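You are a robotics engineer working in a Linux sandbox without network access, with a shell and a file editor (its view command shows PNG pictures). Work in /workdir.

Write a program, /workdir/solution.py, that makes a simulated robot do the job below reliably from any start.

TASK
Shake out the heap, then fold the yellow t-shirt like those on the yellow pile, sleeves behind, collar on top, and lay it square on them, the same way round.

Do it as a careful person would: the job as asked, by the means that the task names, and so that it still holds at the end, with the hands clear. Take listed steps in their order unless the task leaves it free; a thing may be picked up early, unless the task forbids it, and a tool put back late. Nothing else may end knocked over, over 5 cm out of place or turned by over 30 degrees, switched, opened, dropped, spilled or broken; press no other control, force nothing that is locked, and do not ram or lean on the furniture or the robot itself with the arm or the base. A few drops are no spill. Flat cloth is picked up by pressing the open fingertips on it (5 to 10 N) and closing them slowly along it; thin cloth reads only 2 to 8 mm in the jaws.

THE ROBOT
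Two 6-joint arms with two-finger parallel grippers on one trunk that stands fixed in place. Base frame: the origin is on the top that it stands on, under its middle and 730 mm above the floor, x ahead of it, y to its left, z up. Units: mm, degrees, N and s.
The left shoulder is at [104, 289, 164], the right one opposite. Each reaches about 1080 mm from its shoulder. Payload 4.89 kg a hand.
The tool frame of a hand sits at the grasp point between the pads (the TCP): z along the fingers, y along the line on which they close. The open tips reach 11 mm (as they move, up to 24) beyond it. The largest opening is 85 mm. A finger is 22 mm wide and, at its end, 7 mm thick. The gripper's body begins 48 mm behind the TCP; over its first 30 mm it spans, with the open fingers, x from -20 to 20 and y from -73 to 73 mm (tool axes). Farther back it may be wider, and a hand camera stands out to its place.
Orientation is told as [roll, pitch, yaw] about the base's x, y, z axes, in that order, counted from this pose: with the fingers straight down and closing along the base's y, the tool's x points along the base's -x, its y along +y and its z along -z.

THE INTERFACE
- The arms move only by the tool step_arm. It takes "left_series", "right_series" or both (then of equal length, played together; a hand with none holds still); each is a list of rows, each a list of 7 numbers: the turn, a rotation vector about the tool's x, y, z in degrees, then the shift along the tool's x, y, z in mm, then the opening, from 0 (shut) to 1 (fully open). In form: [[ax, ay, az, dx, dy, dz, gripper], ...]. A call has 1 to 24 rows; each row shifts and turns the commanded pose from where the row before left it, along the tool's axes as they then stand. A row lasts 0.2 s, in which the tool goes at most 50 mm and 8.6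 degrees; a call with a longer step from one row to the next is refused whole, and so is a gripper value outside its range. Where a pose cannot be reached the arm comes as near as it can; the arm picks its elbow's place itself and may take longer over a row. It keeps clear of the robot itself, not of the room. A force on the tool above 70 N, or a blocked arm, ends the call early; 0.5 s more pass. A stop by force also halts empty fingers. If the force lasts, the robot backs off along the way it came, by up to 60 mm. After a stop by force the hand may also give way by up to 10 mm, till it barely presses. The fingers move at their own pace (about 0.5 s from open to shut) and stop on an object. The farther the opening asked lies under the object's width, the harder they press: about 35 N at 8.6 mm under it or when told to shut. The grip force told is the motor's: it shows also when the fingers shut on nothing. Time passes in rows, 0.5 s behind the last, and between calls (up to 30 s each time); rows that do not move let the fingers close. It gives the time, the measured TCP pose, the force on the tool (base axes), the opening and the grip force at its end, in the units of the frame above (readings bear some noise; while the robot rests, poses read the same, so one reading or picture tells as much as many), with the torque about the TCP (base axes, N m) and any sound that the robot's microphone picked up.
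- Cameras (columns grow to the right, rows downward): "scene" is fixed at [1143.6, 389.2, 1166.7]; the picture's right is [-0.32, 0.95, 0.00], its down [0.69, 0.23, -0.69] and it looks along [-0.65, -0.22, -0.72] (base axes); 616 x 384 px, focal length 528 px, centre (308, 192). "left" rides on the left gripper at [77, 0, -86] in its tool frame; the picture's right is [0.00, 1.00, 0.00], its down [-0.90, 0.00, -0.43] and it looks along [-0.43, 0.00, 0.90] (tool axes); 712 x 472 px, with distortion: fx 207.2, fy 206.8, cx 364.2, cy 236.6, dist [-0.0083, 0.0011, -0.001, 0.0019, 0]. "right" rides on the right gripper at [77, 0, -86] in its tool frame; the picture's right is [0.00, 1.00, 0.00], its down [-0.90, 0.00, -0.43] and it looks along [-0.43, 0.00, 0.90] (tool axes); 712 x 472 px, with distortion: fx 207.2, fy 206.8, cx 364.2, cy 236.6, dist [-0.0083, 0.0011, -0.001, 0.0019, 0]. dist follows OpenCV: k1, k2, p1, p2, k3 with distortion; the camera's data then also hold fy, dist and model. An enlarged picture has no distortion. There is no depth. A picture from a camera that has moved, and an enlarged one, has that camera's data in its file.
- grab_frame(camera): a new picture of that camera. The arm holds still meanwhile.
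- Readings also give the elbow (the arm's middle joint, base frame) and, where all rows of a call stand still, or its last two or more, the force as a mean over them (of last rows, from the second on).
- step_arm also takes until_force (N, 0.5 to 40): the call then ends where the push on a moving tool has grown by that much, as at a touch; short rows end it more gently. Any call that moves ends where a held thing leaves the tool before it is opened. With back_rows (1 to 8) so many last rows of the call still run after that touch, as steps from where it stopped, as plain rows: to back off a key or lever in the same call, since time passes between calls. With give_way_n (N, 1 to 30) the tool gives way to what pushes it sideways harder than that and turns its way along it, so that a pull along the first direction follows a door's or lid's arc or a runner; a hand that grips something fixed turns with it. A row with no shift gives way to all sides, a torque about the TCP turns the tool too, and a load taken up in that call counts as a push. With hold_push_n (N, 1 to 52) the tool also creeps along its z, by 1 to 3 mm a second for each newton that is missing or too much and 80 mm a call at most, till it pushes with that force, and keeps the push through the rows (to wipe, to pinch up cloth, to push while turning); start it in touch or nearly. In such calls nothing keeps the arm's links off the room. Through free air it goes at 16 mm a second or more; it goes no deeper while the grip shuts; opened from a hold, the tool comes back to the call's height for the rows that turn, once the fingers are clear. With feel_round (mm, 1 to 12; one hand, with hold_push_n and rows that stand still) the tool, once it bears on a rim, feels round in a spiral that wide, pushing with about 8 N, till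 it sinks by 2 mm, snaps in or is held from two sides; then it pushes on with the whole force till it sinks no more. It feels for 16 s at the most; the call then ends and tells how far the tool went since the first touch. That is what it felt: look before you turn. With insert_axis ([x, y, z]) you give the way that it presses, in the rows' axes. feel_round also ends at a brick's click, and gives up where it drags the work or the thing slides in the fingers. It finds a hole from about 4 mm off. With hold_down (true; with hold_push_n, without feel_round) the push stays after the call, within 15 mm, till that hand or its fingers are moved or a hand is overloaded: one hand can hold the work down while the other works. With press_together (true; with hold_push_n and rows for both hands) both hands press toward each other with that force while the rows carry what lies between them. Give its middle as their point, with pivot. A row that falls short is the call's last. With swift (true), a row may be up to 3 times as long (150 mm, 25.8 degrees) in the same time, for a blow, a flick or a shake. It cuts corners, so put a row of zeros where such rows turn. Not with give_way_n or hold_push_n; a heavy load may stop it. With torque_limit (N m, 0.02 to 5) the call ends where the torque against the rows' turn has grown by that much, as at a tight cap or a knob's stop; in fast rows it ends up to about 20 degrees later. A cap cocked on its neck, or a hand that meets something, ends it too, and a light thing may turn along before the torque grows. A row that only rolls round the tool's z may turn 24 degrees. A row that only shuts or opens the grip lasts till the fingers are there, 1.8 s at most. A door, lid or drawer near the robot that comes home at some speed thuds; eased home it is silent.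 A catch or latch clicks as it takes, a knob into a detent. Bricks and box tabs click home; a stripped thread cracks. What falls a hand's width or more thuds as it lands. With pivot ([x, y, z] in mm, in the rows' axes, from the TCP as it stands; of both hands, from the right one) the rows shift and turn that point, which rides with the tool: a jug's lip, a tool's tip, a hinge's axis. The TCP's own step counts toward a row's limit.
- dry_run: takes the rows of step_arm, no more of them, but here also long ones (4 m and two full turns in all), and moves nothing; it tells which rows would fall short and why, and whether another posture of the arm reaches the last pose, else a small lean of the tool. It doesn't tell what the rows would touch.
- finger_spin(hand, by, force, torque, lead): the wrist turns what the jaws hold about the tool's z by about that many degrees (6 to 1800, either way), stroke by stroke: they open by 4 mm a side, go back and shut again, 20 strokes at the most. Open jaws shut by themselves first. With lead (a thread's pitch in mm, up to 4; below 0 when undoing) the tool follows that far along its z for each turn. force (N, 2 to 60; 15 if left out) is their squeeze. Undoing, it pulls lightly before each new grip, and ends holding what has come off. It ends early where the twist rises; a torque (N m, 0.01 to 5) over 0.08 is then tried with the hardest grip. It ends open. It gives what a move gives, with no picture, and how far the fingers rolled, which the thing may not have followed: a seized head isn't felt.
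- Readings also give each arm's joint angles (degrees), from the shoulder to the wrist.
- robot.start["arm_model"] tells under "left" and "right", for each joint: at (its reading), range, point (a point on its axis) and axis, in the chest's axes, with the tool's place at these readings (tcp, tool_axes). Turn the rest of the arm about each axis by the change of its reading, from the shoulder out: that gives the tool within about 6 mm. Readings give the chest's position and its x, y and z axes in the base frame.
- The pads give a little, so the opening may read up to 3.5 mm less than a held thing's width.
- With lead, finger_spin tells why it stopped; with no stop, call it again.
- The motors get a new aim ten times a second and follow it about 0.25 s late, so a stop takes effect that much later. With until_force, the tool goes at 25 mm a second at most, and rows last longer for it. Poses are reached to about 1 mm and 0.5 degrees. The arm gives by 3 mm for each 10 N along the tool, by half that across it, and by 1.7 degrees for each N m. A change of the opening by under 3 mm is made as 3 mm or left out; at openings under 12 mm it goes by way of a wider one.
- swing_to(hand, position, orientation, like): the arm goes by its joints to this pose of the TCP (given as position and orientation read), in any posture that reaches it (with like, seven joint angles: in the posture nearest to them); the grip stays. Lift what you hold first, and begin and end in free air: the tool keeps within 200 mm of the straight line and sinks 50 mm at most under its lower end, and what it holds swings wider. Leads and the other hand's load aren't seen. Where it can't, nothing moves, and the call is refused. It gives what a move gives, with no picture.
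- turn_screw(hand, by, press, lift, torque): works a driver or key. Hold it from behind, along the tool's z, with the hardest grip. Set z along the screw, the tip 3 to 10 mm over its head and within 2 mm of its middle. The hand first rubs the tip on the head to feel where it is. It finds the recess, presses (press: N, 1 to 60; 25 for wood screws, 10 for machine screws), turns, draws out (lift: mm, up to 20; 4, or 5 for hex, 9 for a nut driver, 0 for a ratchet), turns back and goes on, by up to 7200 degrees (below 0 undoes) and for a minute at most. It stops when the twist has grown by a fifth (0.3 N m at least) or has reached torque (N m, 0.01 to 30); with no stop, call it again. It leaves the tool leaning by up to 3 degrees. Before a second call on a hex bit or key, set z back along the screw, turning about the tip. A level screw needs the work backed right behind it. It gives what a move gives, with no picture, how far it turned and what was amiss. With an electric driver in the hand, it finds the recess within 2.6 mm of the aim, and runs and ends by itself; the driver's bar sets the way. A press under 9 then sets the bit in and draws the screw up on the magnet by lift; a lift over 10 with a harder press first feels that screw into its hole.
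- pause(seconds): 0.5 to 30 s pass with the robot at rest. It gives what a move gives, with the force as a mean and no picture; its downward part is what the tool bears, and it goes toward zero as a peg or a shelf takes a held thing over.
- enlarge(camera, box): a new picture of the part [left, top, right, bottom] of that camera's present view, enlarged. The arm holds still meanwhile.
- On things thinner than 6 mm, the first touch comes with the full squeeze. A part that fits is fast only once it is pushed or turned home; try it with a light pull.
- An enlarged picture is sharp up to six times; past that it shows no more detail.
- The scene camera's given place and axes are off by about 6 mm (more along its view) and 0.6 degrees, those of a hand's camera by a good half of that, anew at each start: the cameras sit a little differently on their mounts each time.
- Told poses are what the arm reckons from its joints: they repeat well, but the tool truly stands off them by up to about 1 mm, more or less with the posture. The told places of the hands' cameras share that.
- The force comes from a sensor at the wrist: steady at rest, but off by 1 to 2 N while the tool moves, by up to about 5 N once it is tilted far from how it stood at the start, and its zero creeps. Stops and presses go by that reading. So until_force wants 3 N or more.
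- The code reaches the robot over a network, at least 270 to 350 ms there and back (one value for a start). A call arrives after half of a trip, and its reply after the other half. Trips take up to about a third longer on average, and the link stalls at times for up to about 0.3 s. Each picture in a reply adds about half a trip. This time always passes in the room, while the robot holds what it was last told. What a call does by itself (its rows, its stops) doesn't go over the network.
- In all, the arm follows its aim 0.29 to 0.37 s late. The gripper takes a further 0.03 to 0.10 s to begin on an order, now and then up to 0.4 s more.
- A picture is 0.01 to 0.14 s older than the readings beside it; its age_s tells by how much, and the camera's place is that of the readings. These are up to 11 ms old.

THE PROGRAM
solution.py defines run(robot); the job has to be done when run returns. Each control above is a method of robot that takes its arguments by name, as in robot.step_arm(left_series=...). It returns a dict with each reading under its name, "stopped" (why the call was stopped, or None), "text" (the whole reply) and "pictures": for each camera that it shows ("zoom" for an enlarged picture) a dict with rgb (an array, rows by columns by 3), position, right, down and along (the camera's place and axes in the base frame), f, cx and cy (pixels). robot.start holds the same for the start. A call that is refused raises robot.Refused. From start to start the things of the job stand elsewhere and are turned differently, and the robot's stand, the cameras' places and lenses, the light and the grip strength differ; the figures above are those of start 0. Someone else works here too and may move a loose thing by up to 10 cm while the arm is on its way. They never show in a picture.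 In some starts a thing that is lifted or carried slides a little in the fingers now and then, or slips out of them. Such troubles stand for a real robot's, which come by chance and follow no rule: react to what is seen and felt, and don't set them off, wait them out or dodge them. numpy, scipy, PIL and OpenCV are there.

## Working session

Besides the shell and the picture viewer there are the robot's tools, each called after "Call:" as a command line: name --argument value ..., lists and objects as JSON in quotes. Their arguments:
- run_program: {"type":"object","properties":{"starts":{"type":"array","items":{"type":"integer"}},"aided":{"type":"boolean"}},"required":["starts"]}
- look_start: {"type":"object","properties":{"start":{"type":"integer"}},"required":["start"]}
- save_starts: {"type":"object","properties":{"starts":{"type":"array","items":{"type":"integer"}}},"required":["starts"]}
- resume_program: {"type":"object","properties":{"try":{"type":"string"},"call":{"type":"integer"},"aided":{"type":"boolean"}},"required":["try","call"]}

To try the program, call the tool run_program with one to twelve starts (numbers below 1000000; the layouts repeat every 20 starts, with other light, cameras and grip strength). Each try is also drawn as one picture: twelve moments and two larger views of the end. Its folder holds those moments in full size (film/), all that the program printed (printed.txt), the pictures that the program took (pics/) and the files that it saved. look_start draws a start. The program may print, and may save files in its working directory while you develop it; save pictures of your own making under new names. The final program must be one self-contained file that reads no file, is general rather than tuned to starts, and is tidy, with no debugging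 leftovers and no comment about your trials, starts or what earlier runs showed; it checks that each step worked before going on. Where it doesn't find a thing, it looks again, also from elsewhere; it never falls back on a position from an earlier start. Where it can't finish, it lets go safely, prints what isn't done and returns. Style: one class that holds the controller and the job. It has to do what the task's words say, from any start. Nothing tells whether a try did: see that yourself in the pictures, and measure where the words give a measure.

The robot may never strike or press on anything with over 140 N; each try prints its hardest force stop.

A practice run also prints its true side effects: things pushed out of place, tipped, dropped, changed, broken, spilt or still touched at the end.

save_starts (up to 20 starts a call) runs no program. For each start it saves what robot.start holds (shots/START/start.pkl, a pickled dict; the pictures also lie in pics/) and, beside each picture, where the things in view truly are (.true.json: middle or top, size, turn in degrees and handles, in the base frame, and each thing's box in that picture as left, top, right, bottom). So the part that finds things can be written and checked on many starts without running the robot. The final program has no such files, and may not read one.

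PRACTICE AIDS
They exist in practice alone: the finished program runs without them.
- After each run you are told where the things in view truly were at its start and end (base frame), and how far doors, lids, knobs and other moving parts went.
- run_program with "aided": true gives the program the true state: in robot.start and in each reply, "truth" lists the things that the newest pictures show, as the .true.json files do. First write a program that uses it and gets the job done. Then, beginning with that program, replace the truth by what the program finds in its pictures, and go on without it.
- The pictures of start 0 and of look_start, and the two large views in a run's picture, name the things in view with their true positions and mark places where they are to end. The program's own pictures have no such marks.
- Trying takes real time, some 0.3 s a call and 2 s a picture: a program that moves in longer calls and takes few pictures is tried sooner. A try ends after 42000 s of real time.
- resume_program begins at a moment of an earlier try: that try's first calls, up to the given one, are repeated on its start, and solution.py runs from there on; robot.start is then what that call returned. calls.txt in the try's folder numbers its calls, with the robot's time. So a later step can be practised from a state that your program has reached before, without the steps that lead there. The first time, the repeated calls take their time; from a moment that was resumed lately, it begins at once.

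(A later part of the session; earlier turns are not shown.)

```bash
cd /workdir; cat dev/exp.py; echo -----; cat dev/fake.py; echo ----; cat dev/views.py dev/mont.py
```

```text
import sys,time,pickle; sys.path.insert(0,'/workdir/dev')
from core import *
from PIL import Image
def reach(gap):
    return 11+57*(np.sqrt(1-(gap/114-0.1045)**2)-0.766)
class Stop(Exception): pass
class Exp(Core):
    def __init__(s,robot):
        super().__init__(robot); s.f=open('log.txt','w'); s.t0=time.time(); s.truth=None; s.k=0; s.see()
    def say(s,*a):
        print(*[np.round(x).astype(int).tolist() if isinstance(x,np.ndarray) else round(x,1) if isinstance(x,float) else x for x in a],file=s.f,flush=True)
    def log(s,tag):
        n=s.now; s.say(f"[{time.time()-s.t0:.0f}|{n['t']}]",tag,'STOP '+n['stopped'][:70] if n['stopped'] else '',*[f"{h[0]}{np.round(n[h+'_position']).astype(int).tolist()} F{n[h+'_contact_force']} g{n[h+'_finger_gap']}/{n[h+'_finger_force']}".replace(', ',',') for h in HANDS])
    def see(s):
        for t in s.now.get('truth',[]):
            if t['name']=='yellow band t-shirt':
                s.truth=t; s.say('   truth',np.array(t['own_corners']),np.array(t['neck']),int(100*t['lies_open']))
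    def grab(s,c):
        p=super().grab(c); s.see(); return p
    def rows(s,tag,paths,**k):
        m=s.path_leeway(paths)
        if m<12: s.say('   path',tag,float(m),s.why)
        if m<-8: raise Stop(tag)
        ok=s.run_rows(paths,**k); s.log(tag+('' if ok else ' SHORT')); return ok
    def best(s,h,p,yaws,leans=((0,0),),other=None,frm=None):
        frm=s.pose[h] if frm is None else frm
        q0=s.arm(h,*frm)[0]; out=[]
        for lean in leans:
            for yaw in yaws:
                R=attitude(yaw,lean); ps={h:(p,R)}
                if other: ps[OTHER[h]]=other
                m=s.leeway(ps); q=s.arm(h,p,R)[0]
                out.append((min(m,30)*10-abs(q[5]-q0[5])*0.5-np.linalg.norm(lean)*1.5,m,s.why,R))
        o=max(out,key=lambda a:a[0])
        if o[1]<15: s.say('   tight',h,p,o[1],o[2])
        return o[3]
    def outward(s,h,p,angles):
        e=unit(p[:2]-s.base[h]); return [e*a for a in angles]
    def yaw(s,h):
        y=s.pose[h][1][:,1]; return bearing(y)-90
    def look_pose(s,h,xy,z=330):
        # camera straight above xy
        y0=bearing(np.asarray(xy)-s.base[h])-SIDE[h]*-15
        R=attitude(y0,-25.5*heading(y0)); return at(xy,z)-R@np.array([77,0,-86.]),R
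    def save_view(s,im,marks=()):
        im=im.copy()
        for m in marks: cv2.circle(im,(int((600-m[1])/2),int((800-m[0])/2)),4,(255,0,255),1)
        Image.fromarray(im[60:460,60:540]).save(f'view{s.k:02d}.png'); s.k+=1
    def blob(s,pic,near=None):
        im,XY=s.plan_view(pic); m=s.yellow(im).astype(np.uint8)
        m=cv2.morphologyEx(m,cv2.MORPH_OPEN,np.ones((3,3),np.uint8))
        n,lab,st,_=cv2.connectedComponentsWithStats(m)
        if n<2: s.save_view(im); raise Stop('no cloth')
        k=1+np.argmax(st[1:,4]); return im,XY[lab==k]
    def pinch(s,goals,gap=60,press=7,pre=None):
        paths={}
        for h,(xy,R) in goals.items():
            paths[h]=[(at(xy,reach(gap)+z),R,gap) for z in (90,45,20,10)]
        for h,p in (pre or {}).items(): paths[h]=p
        s.rows('approach',paths,swift=False)
        paths={}
        for h in goals:
            p,R=s.pose[h]; gs=[gap]*3+list(np.arange(gap-12,0,-12))+[0]
            paths[h]=[(p+R[:,0]*1.5*(i%2),R,g) for i,g in enumerate(gs,1)]
        s.rows('pinch',paths,hold_push_n=press); s.sync()
    def aim(s,h,eye,target,other=None,rolls=range(0,360,30)):
        v=unit(np.array(target,float)-eye); a=unit(np.cross(v,UP)) if abs(v[2])<0.98 else np.array([0,1.,0]); b=np.cross(v,a); out=[]
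        C=np.array([[0,1,0],[-0.9024,0,-0.431],[-0.431,0,0.9024]])
        for r in rolls:
            c,sn=np.cos(np.radians(r)),np.sin(np.radians(r)); right=a*c+b*sn
            R=np.stack([right,np.cross(v,right),v],1)@C; R=Rot.from_matrix(R).as_matrix(); p=np.array(eye,float)-R@[77,0,-86.]
            ps={h:[(p,R)]}
            if other: ps[OTHER[h]]=[other]
            m=s.path_leeway(ps); out.append((min(m,30)*5-np.degrees(Rot.from_matrix(s.pose[h][1].T@R).magnitude()),m,r,p,R))
        o=max(out,key=lambda a:a[0]); s.say('   aim',h,float(o[1]),o[2]); return o[3],o[4]

    def park(s,h): return np.array([430,SIDE[h]*400,300.]),attitude(-SIDE[h]*10)
    def over(s,h,xy,z=430,other=None):
        # camera straight above xy, in the roomiest turn
        out=[]; y0=bearing(np.asarray(xy)-s.base[h]); q0=s.arm(h,*s.pose[h])[0]
        for dy in (0,-25,25,-50,50):
            R=attitude(y0+dy,-25.5*heading(y0+dy)); p=at(xy,z)-R@np.array([77,0,-86.]); ps={h:(p,R)}
            if other: ps[OTHER[h]]=other
            out.append((min(s.leeway(ps),30)*5-abs(dy),p,R))
        return max(out,key=lambda a:a[0])[1:]
    def grasp_pose(s,h,xy,close,other=None):
        out=[]; q0=s.arm(h,*s.pose[h])[0]
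        for yaw in (close-90,close+90):
            for l in (0,-15,15,-30,30):
                R=attitude(yaw,l*heading(yaw)); p=at(xy,3)-R[:,2]*22; ps={h:(p,R)}
                if other: ps[OTHER[h]]=other
                m=s.leeway(ps); q=s.arm(h,p,R)[0]; out.append((min(m,20)*10-abs(l)*2-abs(q[5]-q0[5])*0.2-abs(q[5])*0.3,m,s.why,R))
        o=max(out,key=lambda a:a[0])
        if o[1]<10: s.say('   tight',h,np.array(xy),float(o[1]),o[2])
        return o[3]
    def pinch(s,goals,gap=50,press=7,also=None):
        paths={h:[(at(xy,0)-R[:,2]*reach(gap)+[0,0,z],R,gap) for z in (110,65,30,12)] for h,(xy,R) in goals.items()}
        s.rows('approach',{**paths,**(also or {})})
        gs=[gap]*3+list(np.arange(gap-12,3,-12))+[0]
        s.rows('pinch',{h:[(s.pose[h][0]+s.pose[h][1][:,0]*1.5*(i%2),s.pose[h][1],g) for i,g in enumerate(gs,1)] for h in goals},hold_push_n=press); s.sync()
        if min(s.now[h+'_finger_gap'] for h in goals)<0.8: raise Stop('missed')
    def tip(s,P,d,inset=12):
        t=P@d; tip=P[t>t.max()-5].mean(0); ax=unit(tip-P[np.linalg.norm(P-tip,axis=1)<50].mean(0)); return tip-ax*inset,ax
    def opening(s,h,n=2,gap=60):
        p,R=s.pose[h]; return [(p+[0,0,2*(i+1)],R,gap) for i in range(n)]+[(p+[0,0,60],R,gap)]
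-----
# a crude stand-in (one-layer cloth, no self collision) to catch plain mistakes before spending simulator time
import sys,pickle,json,os,runpy,time,numpy as np,cv2
sys.path.insert(0,'/workdir/dev')
from scipy.spatial.transform import Rotation as Rot
from scipy.sparse import coo_matrix
from scipy.sparse.csgraph import dijkstra
from cam import project
R0=np.diag([-1.,1,-1])
HALF=np.array([(0,-240),(170,-240),(170,70),(215,40),(265,140),(165,222),(60,240),(0,225)],float)
exec(open('/workdir/dev/shape.py').read()) if os.path.exists('/workdir/dev/shape.py') else None
def reach(gap): return 11+57*(np.sqrt(1-(gap/114-0.1045)**2)-0.766)
def rot2(a): c,s=np.cos(np.radians(a)),np.sin(np.radians(a)); return np.array([[c,-s],[s,c]])
class Fake:
    class Refused(Exception): pass
    def __init__(s,n,aided=True):
        s.rng=np.random.default_rng(n); n%=20; s.aided=aided
        st=pickle.load(open(f'/workdir/shots/{n}/start.pkl','rb')); t=json.load(open(f'/workdir/shots/{n}/pics/000_scene.true.json'))['things'][0]
        s.cams={k:dict(v) for k,v in st['pictures'].items()}; s.s={k:v for k,v in st.items() if k!='pictures'}
        s.pose={h:(np.array(st[h+'_position'],float),R0.copy()) for h in('left','right')}; s.gap={h:85. for h in s.pose}; s.held={}; s.t=0.; s.k=0; s.cand={}
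        corner,ang={0:((610,-55),45),1:((600,-50),45),2:((690,-10),45),3:((680,-10),45),4:((610,-50),45),5:((640,40),45),7:((580,10),-45),9:((640,-30),-45),10:((570,0),45),12:((690,-20),45),14:((590,0),45),17:((610,-10),45),18:((680,15),45),8:((690,0),45),11:((680,0),45)}.get(n,((610,-45),45))
        s.A=rot2(ang); s.c=np.array(corner,float); s.sg=1 if ang>0 else -1
        s.pile=s.c+s.A@([-927,585] if ang>0 else [-927,-215]); s.pileyaw=ang-90+s.rng.uniform(-6,6)
        poly=np.vstack([HALF,(HALF*[-1,1])[-2:0:-1]]).astype(np.float32); g=22.
        I,J=np.meshgrid(np.arange(-14,15),np.arange(-13,14),indexing='ij'); U=np.stack([I*g,J*g],-1)
        d=np.array([[cv2.pointPolygonTest(poly,tuple(map(float,u)),True) for u in r] for r in U]); ok=d>-13
        idx=np.where(ok,np.cumsum(ok).reshape(ok.shape)-1,-1); s.U=U[ok].copy(); I,J=I[ok],J[ok]
        dense=np.vstack([np.linspace(poly[i],poly[(i+1)%len(poly)],80) for i in range(len(poly))])
        for i in np.where(d[ok]<9)[0]: s.U[i]=dense[np.linalg.norm(dense-s.U[i],axis=1).argmin()]
        s.key=[int(np.linalg.norm(s.U-k,axis=1).argmin()) for k in (HALF[1],HALF[1]*[-1,1],HALF[4],HALF[4]*[-1,1],HALF[-1])]
        P=np.pad(idx,2,constant_values=-1); sh=lambda a,b:P[2+a:P.shape[0]-2+a,2+b:P.shape[1]-2+b][ok]; me=np.arange(len(s.U)); s.groups=[]
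        for a,b,k in((1,0,1),(0,1,1),(1,1,.6),(1,-1,.6),(2,0,.05),(0,2,.05)):
            o=sh(a,b); col=((I if a else J)//max(abs(a),abs(b)))%2
            for c in(0,1):
                m=(o>=0)&(col==c); s.groups.append((me[m],o[m],np.linalg.norm(s.U[me[m]]-s.U[o[m]],axis=1),k))
        T=np.vstack([np.stack([me,sh(1,0),sh(1,1)],1),np.stack([me,sh(1,1),sh(0,1)],1)]); s.T=T[(T>=0).all(1)]
        e=[np.concatenate([g[i] for g in s.groups[:8]]) for i in range(3)]; s.geo=dijkstra(coo_matrix((e[2]+1e-6,(e[0],e[1])),shape=(len(me),)*2),directed=False)
        s.geo=np.minimum(s.geo,np.linalg.norm(s.U[:,None]-s.U[None],axis=2)*1.02)
        r=np.linalg.norm(s.U,axis=1); th=np.arctan2(s.U[:,1],s.U[:,0])+s.rng.uniform(0,6); rr=r*(0.33+0.12*np.sin(5*th+r/60))
        s.X=np.stack([t['centre'][0]+rr*np.cos(th),t['centre'][1]+rr*np.sin(th),np.maximum(2,125-r*0.6)],1); s.V=np.zeros_like(s.X); s.awake=False; s.stamp=-r/1000
        s.start=s.reply(list(s.cams))
    def floor(s,X):
        l=(X[:,:2]-s.c)@s.A; on=(l[:,0]<0)&(l[:,0]>-1280)&(l[:,1]*s.sg>0)&(l[:,1]*s.sg<800); z=np.where(on&(X[:,2]>-25),2.,-728.)
        l=(X[:,:2]-s.pile)@rot2(s.pileyaw); return np.where((abs(l[:,0])<122)&(abs(l[:,1])<107)&(X[:,2]>30),52.,z)
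    def advance(s,new,T=0.2):
        n=int(T/0.004); old=dict(s.pose); s.pose=dict(old,**new); s.t+=T
        if not s.awake: return
        X,V,dt=s.X,s.V,0.004; w=np.ones(len(X))
        for h,(i,_) in s.held.items(): w[i]=0
        G=[(a,b,L,(k*w[a]/np.maximum(w[a]+w[b],1e-9))[:,None],(k*w[b]/np.maximum(w[a]+w[b],1e-9))[:,None]) for a,b,L,k in s.groups]
        for k in range(1,n+1):
            X0=X.copy(); V[:,2]-=9810*dt; V*=0.975; X=X+V*dt; fl=s.floor(X0)
            for h,(i,loc) in s.held.items():
                X[i]=(old[h][0]+loc@old[h][1].T)*(1-k/n)+(s.pose[h][0]+loc@s.pose[h][1].T)*k/n
                d=X-X[i[0]]; r=np.linalg.norm(d,axis=1)+1e-9; X=X-d*(w*np.maximum(0,r-s.geo[i[0]]-6)/r)[:,None]
            for a,b,L,wa,wb in G:
                d=X[b]-X[a]; r=np.sqrt((d*d).sum(1))+1e-9; d*=(1-L/r)[:,None]; X[a]+=wa*d; X[b]-=wb*d
            pen=np.maximum(fl-X[:,2],0)*w; X[:,2]+=pen; d=(X-X0)[:,:2]; r=np.linalg.norm(d,axis=1)+1e-9; X[:,:2]-=d*np.minimum(1,1.5*pen/r)[:,None]
            V=(X-X0)/dt
        s.stamp=np.where(X[:,2]>fl+14,s.t+X[:,2]/1e4,s.stamp); s.X,s.V=X,V
        if not s.held and abs(V).max()<25: s.awake=False
    def grip(s,h,g):
        p,R=s.pose[h]; loc=(s.X-p)@R
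        if g<s.gap[h]-1 and h not in s.held:
            m=np.where((abs(loc[:,0])<17)&(abs(loc[:,1])<s.gap[h]/2+6)&(loc[:,2]>-30)&(loc[:,2]<reach(g)+6))[0]; s.cand[h]=np.union1d(s.cand.get(h,[]),m).astype(int)
            if g<8:
                m=s.cand.pop(h)
                if len(m): m=m[np.argsort(abs(loc[m,1]))]; l=loc[m]*[1,0.1,0]; l[:,2]=np.minimum(22,8+abs(loc[m,1])*0.5); s.held[h]=(m,l); s.awake=True
        if g>s.gap[h]+1: s.cand.pop(h,None)
        if g>12 and h in s.held: del s.held[h]
        s.gap[h]=g
    def step_arm(s,left_series=None,right_series=None,**k):
        ser={h:r for h,r in(('left',left_series),('right',right_series)) if r}; lim=3 if k.get('swift') else 1; n=len(next(iter(ser.values()))); stopped=None
        assert n<=24 and all(len(r)==n for r in ser.values())
        for i in range(n):
            new={}
            for h,rs in ser.items():
                r=rs[i]; assert np.linalg.norm(r[3:6])<=50*lim and np.linalg.norm(r[:3])<=8.6*lim and 0<=r[6]<=1,r
                p,R=s.pose[h]; p=p+R@r[3:6]; R=R@Rot.from_rotvec(r[:3],degrees=True).as_matrix(); tip=p+R[:,2]*reach(r[6]*85); fl=s.floor(np.array([[tip[0],tip[1],100]]))[0]
                if k.get('hold_push_n'): p=p+R[:,2]*np.clip((tip[2]-fl)/-R[2,2],-20,4)
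                elif k.get('until_force') and tip[2]<fl: p=p+[0,0,fl-tip[2]]; stopped='touch: the force on the tool changed by as much as was asked'
                elif tip[2]<fl-6: print('FAKE: rammed',h,tip.round())
                new[h]=(p,R)
            s.advance(new)
            for h,rs in ser.items(): s.grip(h,rs[i][6]*85)
            if stopped: break
        s.advance({},0.4); s.t+=0.5; return s.reply([],stopped)
    def dry_run(s,**k): s.t+=0.35; return s.reply([])
    def pause(s,seconds): s.advance({},seconds); return s.reply([])
    def grab_frame(s,camera): s.t+=0.45; return s.reply([camera])
    def reply(s,cams,stopped=None):
        r=dict(s.s); r.update(t=round(s.t,1),stopped=stopped,text='',pictures={c:s.render(c) for c in cams})
        for h,(p,R) in s.pose.items():
            r[h+'_position']=p.round(1).tolist(); r[h+'_orientation']=Rot.from_matrix(R@R0.T).as_euler('xyz',degrees=True).tolist(); r[h+'_finger_gap']=4. if h in s.held else round(s.gap[h],1); r[h+'_contact_force']=[0,0,0.]
        if s.aided: r['truth']=[dict(name='yellow band t-shirt',centre=s.X.mean(0).round().tolist(),own_corners=s.X[s.key[:4]].round().tolist(),neck=s.X[s.key[4]].round().tolist(),lies_open=0,top_z=s.X[:,2].max())]
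        return r
    def render(s,c):
        p=dict(s.cams[c]); H,W=p['rgb'].shape[:2]
        if c!='scene':
            P,R=s.pose[c]; p.update(position=P+R@[77,0,-86.],right=R@[0,1.,0],down=R@[-.9024,0,-.431],along=R@[-.431,0,.9024],dist=np.zeros(5))
        u,v=np.meshgrid(np.arange(W),np.arange(H)); D=p['along']+((u-p['cx'])/p['f'])[...,None]*p['right']+((v-p['cy'])/p.get('fy',p['f']))[...,None]*p['down']
        hit=lambda z:(p['position'][:2]+D[...,:2]*((z-p['position'][2])/np.minimum(D[...,2:],-1e-6)))
        im=np.zeros((H,W,3),np.uint8); im[:]=(180,108,58); l=(hit(0)-s.c)@s.A
        im[(l[...,0]<0)&(l[...,0]>-1280)&(l[...,1]*s.sg>0)&(l[...,1]*s.sg<800)]=(98,116,86); im[np.linalg.norm(hit(0),axis=-1)<48]=(110,110,110)
        l=(hit(9)-s.pile)@rot2(s.pileyaw); im[(abs(l[...,0])<140)&(abs(l[...,1])<115)]=(175,140,90)
        for z in(15,32,50): l=(hit(z)-s.pile)@rot2(s.pileyaw); im[(abs(l[...,0])<122)&(abs(l[...,1])<107)]=(120+z,95+z,35)
        r=np.hypot(l[...,0]+40,l[...,1]); im[r<46]=(58,48,36); im[r<14]=(200,100,35)
        uv=project(p,s.X); Z=s.X[:,2]+np.argsort(np.argsort(s.stamp))/len(s.X)*8; Q=np.c_[s.X[:,:2],Z][s.T]; N=np.cross(Q[:,1]-Q[:,0],Q[:,2]-Q[:,0]); N/=np.linalg.norm(N,axis=1)[:,None]+1e-9
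        to=p['position']-Q.mean(1); front=(N*to).sum(1)>0; m=s.U[s.T].mean(1); r=np.hypot(m[:,0],m[:,1]-78)
        for i in np.argsort(Q[:,:,2].mean(1)):
            q=uv[s.T[i]]
            if abs(q).max()<3000: cv2.fillConvexPoly(im,(q*16).astype(np.int32),tuple((np.array((200,100,35) if front[i] and r[i]<14 else (58,48,36) if front[i] and r[i]<46 else (190,150,45))*(0.7+0.3*abs(N[i,2]))).tolist()),shift=4)
        if c!='scene':
            o=(85-s.gap[c])*0.85
            for sg in(1,-1): cv2.fillPoly(im,[np.array([(364+sg*x,y) for x,y in((76-o,274),(95-o,274),(140-o,335),(200-o/2,340),(340,472),(0,472),(0,395),(100-o,395),(105-o,365))],np.int32)],(35,33,30))
        p['rgb']=np.clip(im+s.rng.normal(0,2,im.shape),0,255).astype(np.uint8); s.k+=1; cv2.imwrite(f'f{s.k:03d}_{c}.png',p['rgb'][...,::-1]); return p
if __name__=='__main__':
    for n in sys.argv[1:]:
        d=f'/tmp/fake/{n}'; os.system(f'rm -rf {d}; mkdir -p {d}'); os.chdir(d); t0=time.time(); f=Fake(int(n))
        runpy.run_path(os.environ.get('PROG','/workdir/solution.py'))['run'](f); t=open('log.txt').read().splitlines() if os.path.exists('log.txt') else []
        l=(f.X[:,:2]-f.pile)@rot2(f.pileyaw)
        print(n,f'sim {f.t:.0f}s real {time.time()-t0:.0f}s box',l.min(0).round(),l.max(0).round(),[x.strip() for x in t if x.startswith('   path') or 'tight' in x or 'STOPPED' in x])
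----
import sys,glob
from PIL import Image,ImageDraw
# views.py size pattern dir... : one row per dir
w=int(sys.argv[1]); rows=[sorted(glob.glob(d+'/'+sys.argv[2])) for d in sys.argv[3:]]; per=1560//w
rows=[r[i:i+per] for r in rows for i in range(0,max(1,len(r)),per)]
a=Image.open([r for r in rows if r][0][0]); h=w*a.height//a.width
im=Image.new('RGB',(w*max(map(len,rows)),h*len(rows)))
for i,r in enumerate(rows):
    for j,f in enumerate(r):
        a=Image.open(f).convert('RGB').resize((w,h),Image.LANCZOS); ImageDraw.Draw(a).text((2,2),f.split('/')[-2].split('start')[-1]+' '+f.split('/')[-1][:-4]); im.paste(a,(j*w,i*h))
im.save('/workdir/pics/a.png')
import sys,glob,os; sys.path.insert(0,'/workdir/dev')
from cam import *
from PIL import Image, ImageDraw
# usage: mont.py run [patterns...] ; writes pics/a.png
def rundir(a):
    if a=='last': return sorted(glob.glob('/workdir/runs/*'))[-1]
    return sorted(glob.glob(f'/workdir/runs/{a}*'))[-1]
if __name__=='__main__':
    d=rundir(sys.argv[1]); fs=sorted(glob.glob(d+'/pics/*.png'))
    fs=[f for f in fs if not os.path.basename(f).startswith('000')]
    if len(sys.argv)>2 and sys.argv[2]!='all': fs=eval('fs['+sys.argv[2]+']') if ':' in sys.argv[2] else [fs[int(i)] for i in sys.argv[2].split(',')]
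    cols=int(sys.argv[3]) if len(sys.argv)>3 else 3
    w=1500//cols; h=w*472//712
    im=Image.new('RGB',(w*cols,h*((len(fs)+cols-1)//cols)))
    for i,f in enumerate(fs):
        a=Image.open(f).convert('RGB'); a.thumbnail((w,h)) if a.width>w or a.height>h else None
        ImageDraw.Draw(a).text((3,3),os.path.basename(f)[:-4],fill=(255,255,255)); im.paste(a,((i%cols)*w,(i//cols)*h))
    im.save('/workdir/pics/a.png'); print(d,len(fs))
```

Call:
run_program --starts '[0,1,2,3,4,5]' --aided true

```text
start 0: the program ran to its end; ended at 47 s after 20 calls; force stops 0; side effects: wj tee is still touched; picture: runs/010_start0/film.png
truly, at the start (base frame, mm): yellow band t-shirt middle [338.0, 51.0, 35.0], its own corners (two of the hem, then the upper outer ends) [[266.0, 15.0, 2.0], [323.0, 68.0, 1.0], [402.0, -27.0, 1.0], [250.0, 84.0, 3.0]], the middle of its top edge [445.0, 51.0, 2.0], 17% lying open
truly, at the end (base frame, mm): yellow band t-shirt middle [441.0, 39.0, 37.0], its own corners (two of the hem, then the upper outer ends) [[298.0, -47.0, 20.0], [470.0, -289.0, 79.0], [300.0, -35.0, 1.0], [469.0, 221.0, 30.0]], the middle of its top edge [415.0, 215.0, -9.0], 39% lying open

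start 1: the program ran to its end; ended at 22 s after 7 calls; force stops 0; side effects: wj tee is still touched; picture: runs/010_start1/film.png
truly, at the start (base frame, mm): yellow band t-shirt middle [352.0, 51.0, 35.0], its own corners (two of the hem, then the upper outer ends) [[293.0, -4.0, 2.0], [332.0, 63.0, 1.0], [434.0, -5.0, 1.0], [257.0, 57.0, 3.0]], the middle of its top edge [453.0, 82.0, 2.0], 17% lying open
truly, at the end (base frame, mm): yellow band t-shirt middle [292.0, -89.0, 17.0], its own corners (two of the hem, then the upper outer ends) [[253.0, -68.0, 6.0], [250.0, -50.0, 23.0], [364.0, 42.0, 0.0], [225.0, -75.0, 3.0]], the middle of its top edge [379.0, 37.0, 5.0], 28% lying open

start 2: the program ran to its end; ended at 46 s after 20 calls; force stops 0; side effects: wj tee is still touched; picture: runs/010_start2/film.png
truly, at the start (base frame, mm): yellow band t-shirt middle [348.0, 211.0, 35.0], its own corners (two of the hem, then the upper outer ends) [[291.0, 154.0, 2.0], [329.0, 223.0, 1.0], [432.0, 156.0, 1.0], [254.0, 215.0, 3.0]], the middle of its top edge [449.0, 244.0, 2.0], 17% lying open
truly, at the end (base frame, mm): yellow band t-shirt middle [412.0, 31.0, 33.0], its own corners (two of the hem, then the upper outer ends) [[267.0, -102.0, 7.0], [479.0, -251.0, 81.0], [277.0, -4.0, 1.0], [364.0, 242.0, 8.0]], the middle of its top edge [454.0, 204.0, 27.0], 45% lying open

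start 3: the program ran to its end; ended at 47 s after 20 calls; force stops 0; side effects: wj tee is still touched; picture: runs/010_start3/film.png
truly, at the start (base frame, mm): yellow band t-shirt middle [386.0, 165.0, 35.0], its own corners (two of the hem, then the upper outer ends) [[318.0, 121.0, 2.0], [369.0, 181.0, 1.0], [457.0, 94.0, 1.0], [294.0, 189.0, 3.0]], the middle of its top edge [492.0, 176.0, 2.0], 17% lying open
truly, at the end (base frame, mm): yellow band t-shirt middle [433.0, 37.0, 34.0], its own corners (two of the hem, then the upper outer ends) [[288.0, -54.0, 19.0], [471.0, -288.0, 93.0], [281.0, -33.0, 1.0], [446.0, 228.0, 17.0]], the middle of its top edge [395.0, 216.0, 2.0], 42% lying open

start 4: the program ran to its end; ended at 49 s after 20 calls; force stops 0; side effects: wj tee is still touched; picture: runs/010_start4/film.png
truly, at the start (base frame, mm): yellow band t-shirt middle [248.0, 34.0, 35.0], its own corners (two of the hem, then the upper outer ends) [[197.0, -28.0, 2.0], [227.0, 44.0, 1.0], [337.0, -12.0, 1.0], [153.0, 28.0, 3.0]], the middle of its top edge [345.0, 77.0, 2.0], 17% lying open
truly, at the end (base frame, mm): yellow band t-shirt middle [450.0, 28.0, 39.0], its own corners (two of the hem, then the upper outer ends) [[305.0, -84.0, 12.0], [467.0, -240.0, 89.0], [353.0, -28.0, 1.0], [472.0, 244.0, 11.0]], the middle of its top edge [479.0, 211.0, 21.0], 31% lying open

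start 5: the program ran to its end; ended at 49 s after 20 calls; force stops 0; side effects: wj tee is still touched; picture: runs/010_start5/film.png
truly, at the start (base frame, mm): yellow band t-shirt middle [279.0, 225.0, 35.0], its own corners (two of the hem, then the upper outer ends) [[232.0, 159.0, 2.0], [257.0, 233.0, 1.0], [371.0, 186.0, 1.0], [185.0, 213.0, 3.0]], the middle of its top edge [373.0, 275.0, 2.0], 17% lying open
truly, at the end (base frame, mm): yellow band t-shirt middle [420.0, 12.0, 38.0], its own corners (two of the hem, then the upper outer ends) [[467.0, -259.0, 86.0], [381.0, -54.0, 2.0], [458.0, 285.0, 90.0], [211.0, -93.0, 6.0]], the middle of its top edge [322.0, 165.0, 2.0], 53% lying open
```

```bash
cd /workdir; for n in 0 1 5; do cat runs/010_start$n/log.txt; echo; done; python3 dev/views.py 390 'view*.png' runs/010_start[0-5]
```

```text
   truth [[266, 15, 2], [323, 68, 1], [402, -27, 1], [250, 84, 3]] [445, 51, 2] 17
closing along the tip False
[4|2.3] start  l[430,399,300] F[0.5,-0.3,0.2] g85.3/0.0 r[339,51,260] F[-0.1,-0.8,0.2] g85.3/0.1
[73|6.2] heap  l[430,400,300] F[0.4,-0.4,0.4] g85.3/0.0 r[338,59,100] F[0.9,-0.3,0.6] g6.4/20.5
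[193|10.9] lay1  l[430,399,300] F[0.5,-0.4,0.3] g85.3/0.1 r[279,-200,70] F[0.6,0.3,0.3] g6.4/20.9
[236|13.2] free  l[307,32,219] F[0.0,0.0,1.1] g50.4/0.1 r[429,-400,300] F[-0.1,0.0,0.2] g60.1/0.1
   truth [[267, -73, 2], [225, -89, 41], [347, -37, 1], [209, -62, 1]] [377, -10, 9] 24
[251|16.5] approach  l[232,25,33] F[-0.1,0.0,0.7] g50.4/0.1 r[430,-400,300] F[-0.4,-0.3,0.3] g60.1/0.0
[306|19.5] pinch  l[233,26,26] F[-0.1,-0.9,9.0] g3.6/34.1 r[430,-400,300] F[-0.4,-0.4,0.3] g60.1/0.1
[393|23.5] lift2  l[299,-93,658] F[0.6,0.0,2.5] g3.6/34.1 r[430,-400,300] F[-0.5,-0.4,0.0] g60.1/0.0
   truth [[308, -87, 275], [341, -146, 150], [341, -90, 261], [323, -97, 580]] [304, -47, 523] 10
[484|28.4] lay2  l[300,270,258] F[-0.5,-0.4,0.4] g3.6/34.5 r[310,-94,221] F[1.6,0.1,0.1] g50.0/0.0
   truth [[306, 81, 3], [351, -134, 2], [339, 85, 1], [315, 266, 153]] [275, 288, 94] 38
   L 659.8
[539|31.8] approach  l[300,269,259] F[-0.2,-0.4,0.5] g3.6/34.8 r[358,-125,34] F[0.1,0.4,1.1] g50.0/0.1
[585|34.8] pinch  l[300,269,259] F[-0.3,-0.6,0.5] g3.6/34.8 r[359,-126,26] F[-0.8,1.0,5.4] g2.4/11.8
[628|37.7] raise  l[379,254,440] F[-0.3,-1.0,-0.1] g3.6/34.8 r[379,-254,439] F[0.3,0.4,-0.6] g2.4/11.7
[670|40.5] stretch SHORT STOP stopped in row 2 (left hand): the force on the tool changed by as much l[380,291,440] F[-0.3,-3.0,0.6] g3.6/34.6 r[380,-291,438] F[0.9,2.7,0.5] g2.4/11.5
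   truth [[363, -49, 197], [378, -298, 406], [397, -34, 168], [382, 221, 365]] [368, 215, 293] 15
[737|45.0] lay3  l[470,284,110] F[0.1,-2.2,0.7] g3.6/34.8 r[471,-282,110] F[0.1,1.3,0.2] g2.4/11.5
   truth [[298, -47, 20], [470, -289, 79], [300, -35, 1], [469, 221, 30]] [415, 215, -10] 39
   truth [[298, -47, 20], [470, -289, 79], [300, -35, 1], [469, 221, 30]] [415, 215, -9] 39
   truth [[298, -47, 20], [470, -289, 79], [300, -35, 1], [469, 221, 30]] [415, 215, -9] 39

   truth [[293, -4, 2], [332, 63, 1], [434, -5, 1], [257, 57, 3]] [453, 82, 2] 17
closing along the tip True
[3|2.4] start  l[431,399,300] F[-0.2,-0.3,-0.2] g85.2/0.2 r[353,50,261] F[-0.1,-0.2,-0.1] g85.2/0.1
[66|6.3] heap  l[431,399,300] F[-0.5,-0.4,-0.1] g85.2/0.0 r[347,43,101] F[-0.2,0.2,-0.4] g3.9/16.4
[179|11.3] lay1  l[431,399,300] F[-0.1,-0.4,-0.6] g85.2/0.1 r[278,-200,70] F[-0.1,0.7,-0.3] g3.9/16.1
[232|14.4] free  l[308,33,220] F[-1.5,1.0,2.6] g50.4/0.1 r[429,-400,300] F[0.1,0.7,0.0] g60.0/0.0
   truth [[253, -69, 7], [249, -54, 27], [364, 16, 1], [225, -76, 3]] [380, 12, 21] 27
[261|19.2] approach  l[366,42,33] F[0.3,-0.4,0.1] g50.4/0.0 r[429,-401,300] F[0.2,0.5,-0.1] g60.0/0.1
[306|21.6] pinch  l[365,41,30] F[0.7,-1.9,7.0] g0.0/21.9 r[429,-400,300] F[0.4,0.7,-0.4] g60.0/0.0
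STOPPED missed

   truth [[232, 159, 2], [257, 233, 1], [371, 186, 1], [185, 213, 3]] [373, 275, 2] 17
closing along the tip False
[4|2.2] start  l[430,400,300] F[0.0,0.2,-0.3] g85.1/0.0 r[280,224,260] F[0.0,-0.3,0.1] g85.1/0.1
[76|6.2] heap  l[430,400,300] F[0.0,0.5,-0.2] g85.1/0.1 r[286,208,94] F[-0.1,0.0,0.1] g6.9/9.6
[202|11.0] lay1  l[430,400,300] F[0.0,0.6,-0.4] g85.1/0.0 r[280,-200,70] F[-0.2,0.5,0.1] g6.3/8.5
[254|13.4] free  l[308,32,219] F[0.2,1.0,-1.3] g50.5/0.0 r[430,-401,301] F[-0.3,-0.2,-0.1] g60.1/0.1
   truth [[310, -60, 12], [267, -85, 25], [327, 75, 5], [326, -22, 1]] [224, 26, 2] 23
[270|17.2] approach  l[322,58,33] F[0.3,-0.2,0.4] g50.5/0.1 r[430,-401,301] F[-0.4,0.1,-0.1] g60.1/0.1
[313|20.3] pinch  l[325,59,25] F[-0.1,0.0,10.8] g3.6/31.6 r[430,-401,301] F[-0.1,-0.4,-0.1] g60.1/0.1
[399|24.4] lift2  l[302,-91,657] F[-0.7,-0.4,0.5] g3.6/31.2 r[430,-401,301] F[-0.3,-0.1,0.1] g60.1/0.1
   truth [[380, -115, 137], [272, -127, 307], [301, -95, 632], [289, -105, 184]] [341, -29, 444] 10
[486|29.5] lay2  l[300,270,257] F[0.3,-0.5,-0.8] g3.6/32.0 r[309,-94,219] F[-0.3,0.4,-0.3] g50.2/0.1
   truth [[377, -80, 2], [275, 40, 7], [287, 276, 237], [278, -69, 3]] [309, 188, 14] 30
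   L 637.5
[545|33.2] approach  l[300,270,257] F[0.2,-0.4,-0.4] g3.6/31.4 r[376,-99,33] F[-0.2,-0.1,0.0] g50.2/0.0
[594|36.2] pinch  l[300,270,257] F[0.3,-0.3,-0.3] g3.6/32.0 r[376,-100,26] F[-1.0,-0.4,5.5] g5.0/32.0
[647|39.2] raise  l[380,243,440] F[0.0,-0.1,-1.0] g3.6/31.4 r[378,-243,438] F[-0.1,0.3,-0.4] g5.0/32.4
[697|42.2] stretch SHORT STOP stopped in row 2 (left hand): the force on the tool changed by as much l[379,285,440] F[-0.3,-2.2,-0.3] g3.6/31.8 r[378,-285,438] F[0.0,1.9,-0.3] g5.0/31.7
   truth [[375, -267, 414], [411, -53, 246], [366, 291, 420], [361, -105, 122]] [396, 156, 212] 14
[782|47.0] lay3  l[470,279,110] F[-0.4,-1.4,-0.5] g3.6/32.1 r[470,-277,110] F[-0.3,1.3,-0.1] g5.0/32.1
   truth [[467, -259, 86], [381, -54, 2], [458, 285, 90], [211, -93, 6]] [322, 165, 2] 53
   truth [[467, -259, 86], [381, -54, 2], [458, 285, 90], [211, -93, 6]] [322, 165, 2] 53
   truth [[467, -259, 86], [381, -54, 2], [458, 285, 90], [211, -93, 6]] [322, 165, 2] 53
```

View /workdir/pics/a.png

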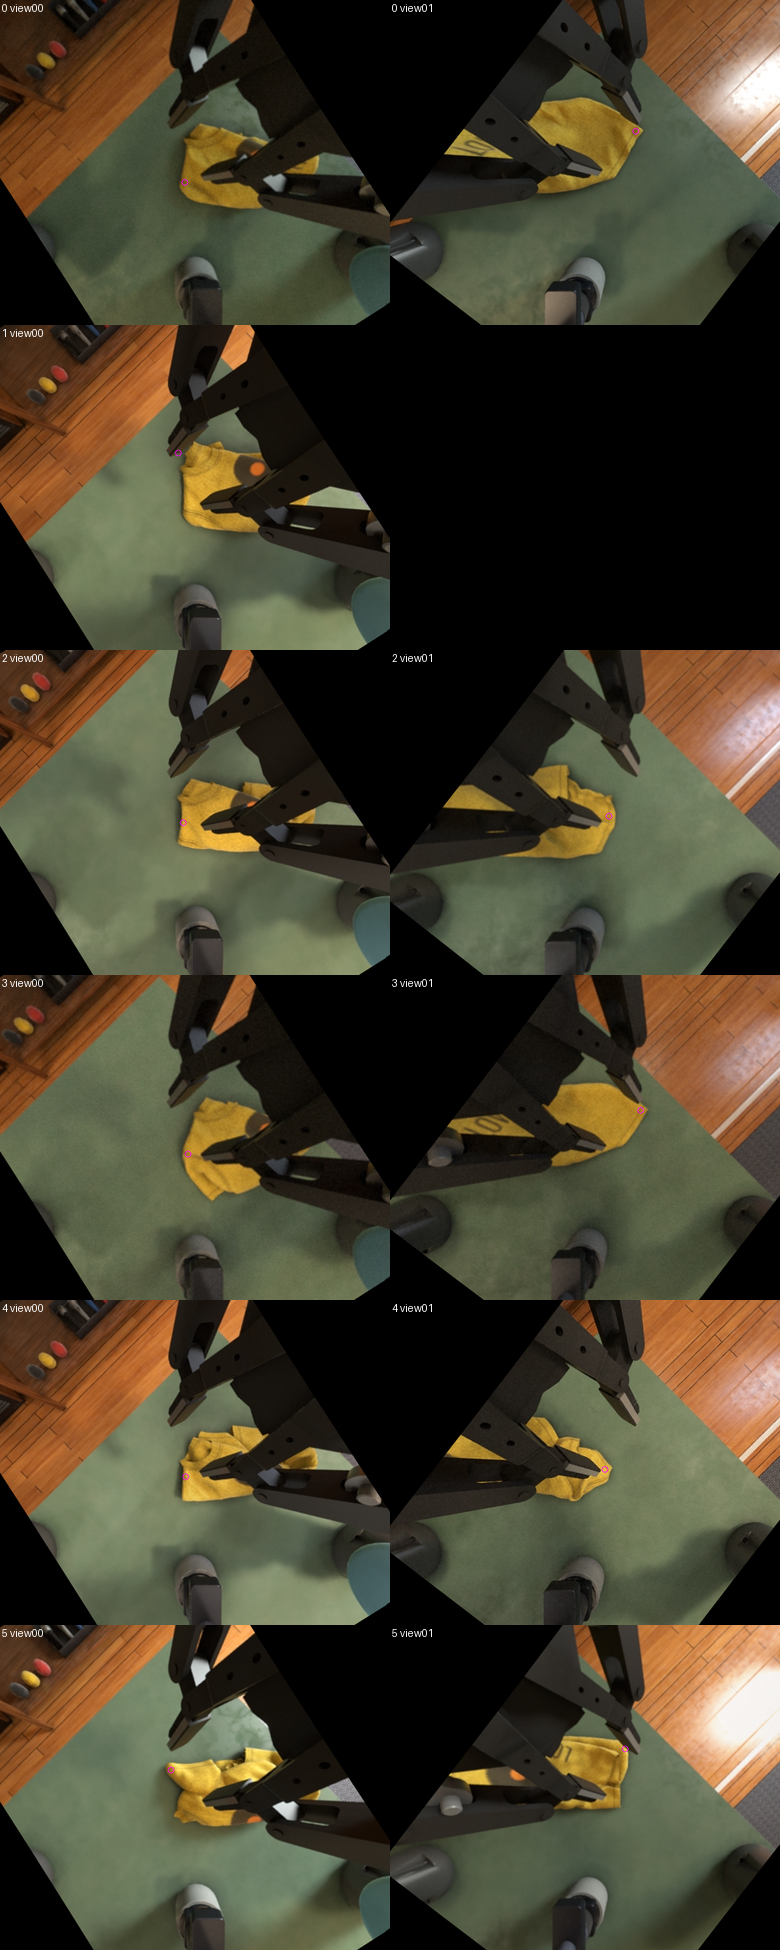

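View /workdir/runs/010_start5/film.png

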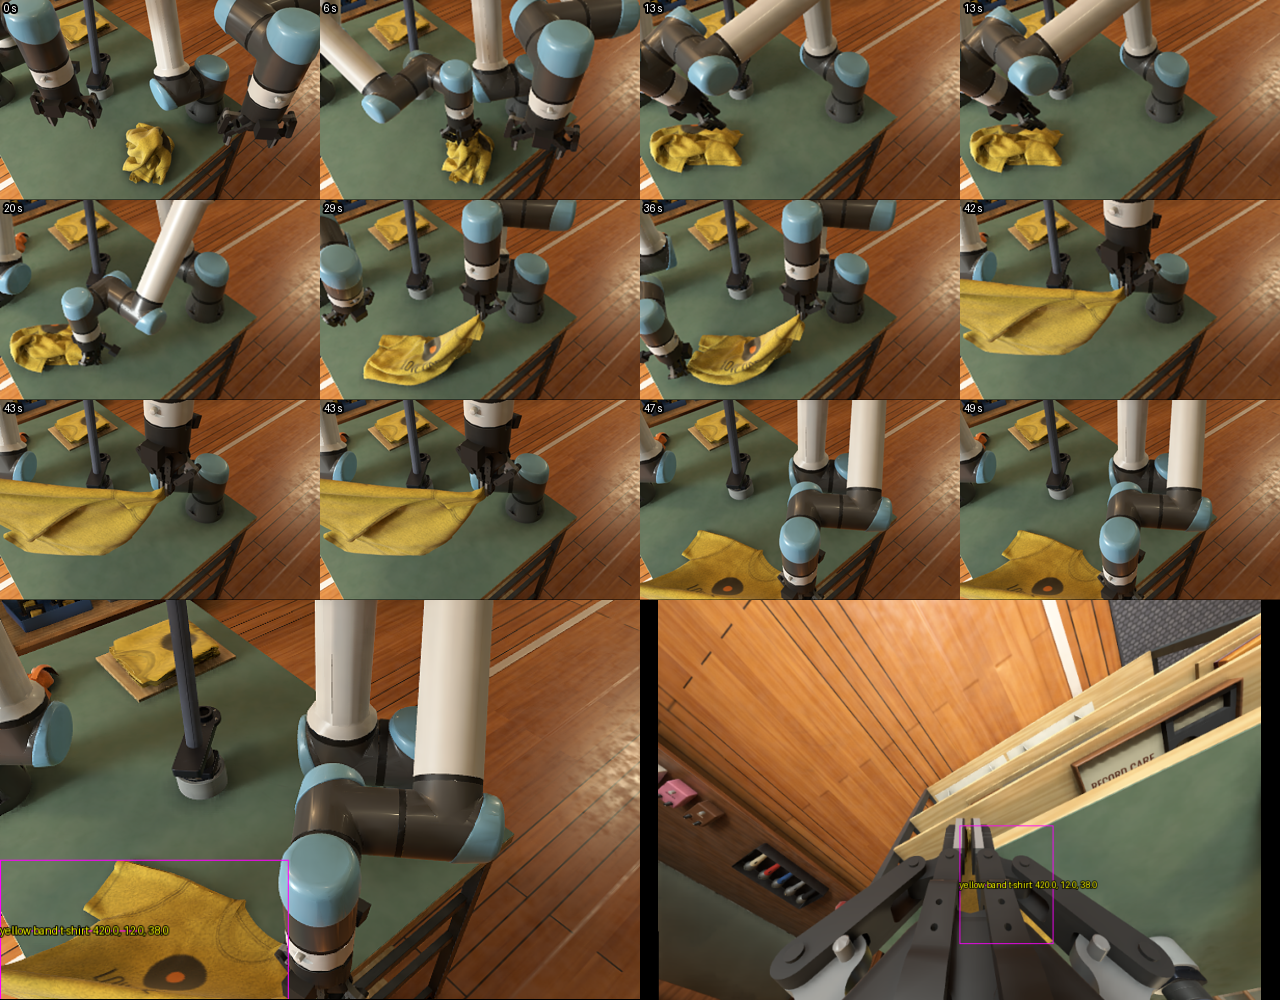

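```bash
cd /workdir; ls runs/010_start0/film runs/010_start0/pics; python3 dev/views.py 520 'pics/0[01][0-9]_scene.png' runs/010_start[02345]; grep -h "truth\|stretch" runs/010_start[234]/log.txt | cut -c1-250
```

```text
runs/010_start0/film:
00_0s.png
01_6s.png
02_13s.png
03_13s.png
04_19s.png
05_28s.png
06_35s.png
07_41s.png
08_41s.png
09_41s.png
10_45s.png
11_47s.png

runs/010_start0/pics:
000_left.json
000_left.png
000_right.json
000_right.png
000_scene.json
000_scene.png
007_left.json
007_left.png
012_right.json
012_right.png
015_right.json
015_right.png
022_scene.json
022_scene.png
024_scene.json
024_scene.png
025_left.json
025_left.png
026_right.json
026_right.png
   truth [[291, 154, 2], [329, 223, 1], [432, 156, 1], [254, 215, 3]] [449, 244, 2] 17
   truth [[290, -100, 13], [230, -91, 37], [343, -32, 1], [261, -49, 3]] [363, 12, 10] 23
   truth [[299, -57, 207], [307, -103, 137], [386, -73, 314], [328, -70, 500]] [322, -81, 582] 10
   truth [[323, 58, 2], [321, -67, 18], [395, 50, 1], [328, 303, 119]] [351, 251, 155] 35
[649|40.3] stretch SHORT STOP stopped in row 1 (left hand): the force on the tool changed by as much l[380,250,440] F[0.3,-1.6,0.0] g2.7/20.0 r[381,-251,437] F[-0.4,2.1,0.0] g2.4/28.4
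   truth [[358, -102, 202], [396, -252, 406], [420, -9, 162], [343, 244, 291]] [421, 205, 336] 24
   truth [[267, -102, 7], [479, -251, 80], [277, -4, 1], [364, 242, 8]] [454, 204, 27] 45
   truth [[267, -102, 7], [479, -251, 80], [277, -4, 1], [364, 242, 8]] [454, 204, 27] 45
   truth [[267, -102, 7], [479, -251, 81], [277, -4, 1], [364, 242, 8]] [454, 204, 27] 45
   truth [[318, 121, 2], [369, 181, 1], [457, 94, 1], [294, 189, 3]] [492, 176, 2] 17
   truth [[253, -103, 1], [246, -55, 32], [339, -28, 1], [152, -33, 1]] [378, -21, 15] 25
   truth [[248, -62, 274], [329, -151, 143], [366, -43, 260], [301, -93, 568]] [301, -64, 513] 11
   truth [[259, 97, 1], [350, -152, 10], [347, 94, 1], [287, 253, 145]] [271, 272, 86] 35
[659|40.6] stretch SHORT STOP stopped in row 1 (left hand): the force on the tool changed by as much l[380,287,439] F[1.4,-2.1,-0.9] g4.4/10.9 r[381,-284,438] F[0.2,2.6,-1.0] g2.4/8.1
   truth [[357, -48, 191], [382, -295, 422], [388, -29, 156], [357, 225, 350]] [364, 216, 289] 16
   truth [[288, -54, 19], [471, -288, 93], [281, -33, 1], [446, 228, 17]] [395, 216, 2] 42
   truth [[288, -54, 19], [471, -288, 93], [281, -33, 1], [446, 228, 17]] [395, 216, 2] 42
   truth [[288, -54, 19], [471, -288, 93], [281, -33, 1], [446, 228, 17]] [395, 216, 2] 42
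   truth [[197, -28, 2], [227, 44, 1], [337, -12, 1], [153, 28, 3]] [345, 77, 2] 17
   truth [[320, -34, 7], [225, -87, 13], [344, -7, 1], [289, -38, 3]] [328, 13, 17] 22
   truth [[323, -175, 235], [263, -170, 137], [351, -71, 319], [331, -100, 578]] [325, -88, 603] 9
   truth [[330, 8, 14], [262, -58, 2], [374, 133, 1], [315, 278, 160]] [322, 277, 167] 26
[712|43.0] stretch SHORT STOP stopped in row 1 (left hand): the force on the tool changed by as much l[381,248,440] F[0.2,-2.1,-0.3] g5.1/4.9 r[380,-245,438] F[0.0,2.7,-0.6] g3.9/34.5
   truth [[404, -82, 178], [376, -246, 417], [421, -26, 206], [400, 252, 342]] [406, 214, 352] 23
   truth [[305, -84, 12], [467, -240, 89], [353, -28, 1], [472, 244, 11]] [479, 211, 21] 31
   truth [[305, -84, 12], [467, -240, 89], [353, -28, 1], [472, 244, 11]] [479, 211, 21] 31
   truth [[305, -84, 12], [467, -240, 89], [353, -28, 1], [472, 244, 11]] [479, 211, 21] 31
```

View /workdir/pics/a.png

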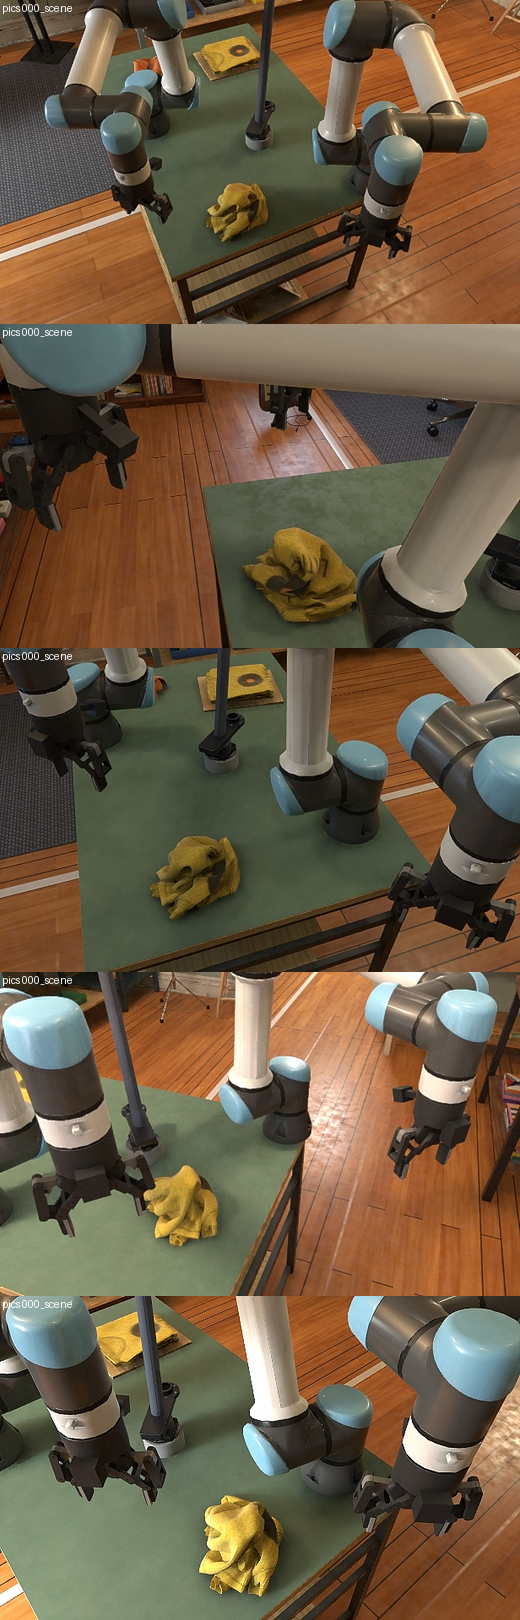

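```bash
cd /workdir; python3 dev/views.py 390 'pics/0[12][0-9]_*[et].png' runs/010_start[02345]; ls runs/010_start3/pics
```

```text
000_left.json
000_left.png
000_right.json
000_right.png
000_scene.json
000_scene.png
007_left.json
007_left.png
012_right.json
012_right.png
015_right.json
015_right.png
022_scene.json
022_scene.png
024_scene.json
024_scene.png
025_left.json
025_left.png
026_right.json
026_right.png
```

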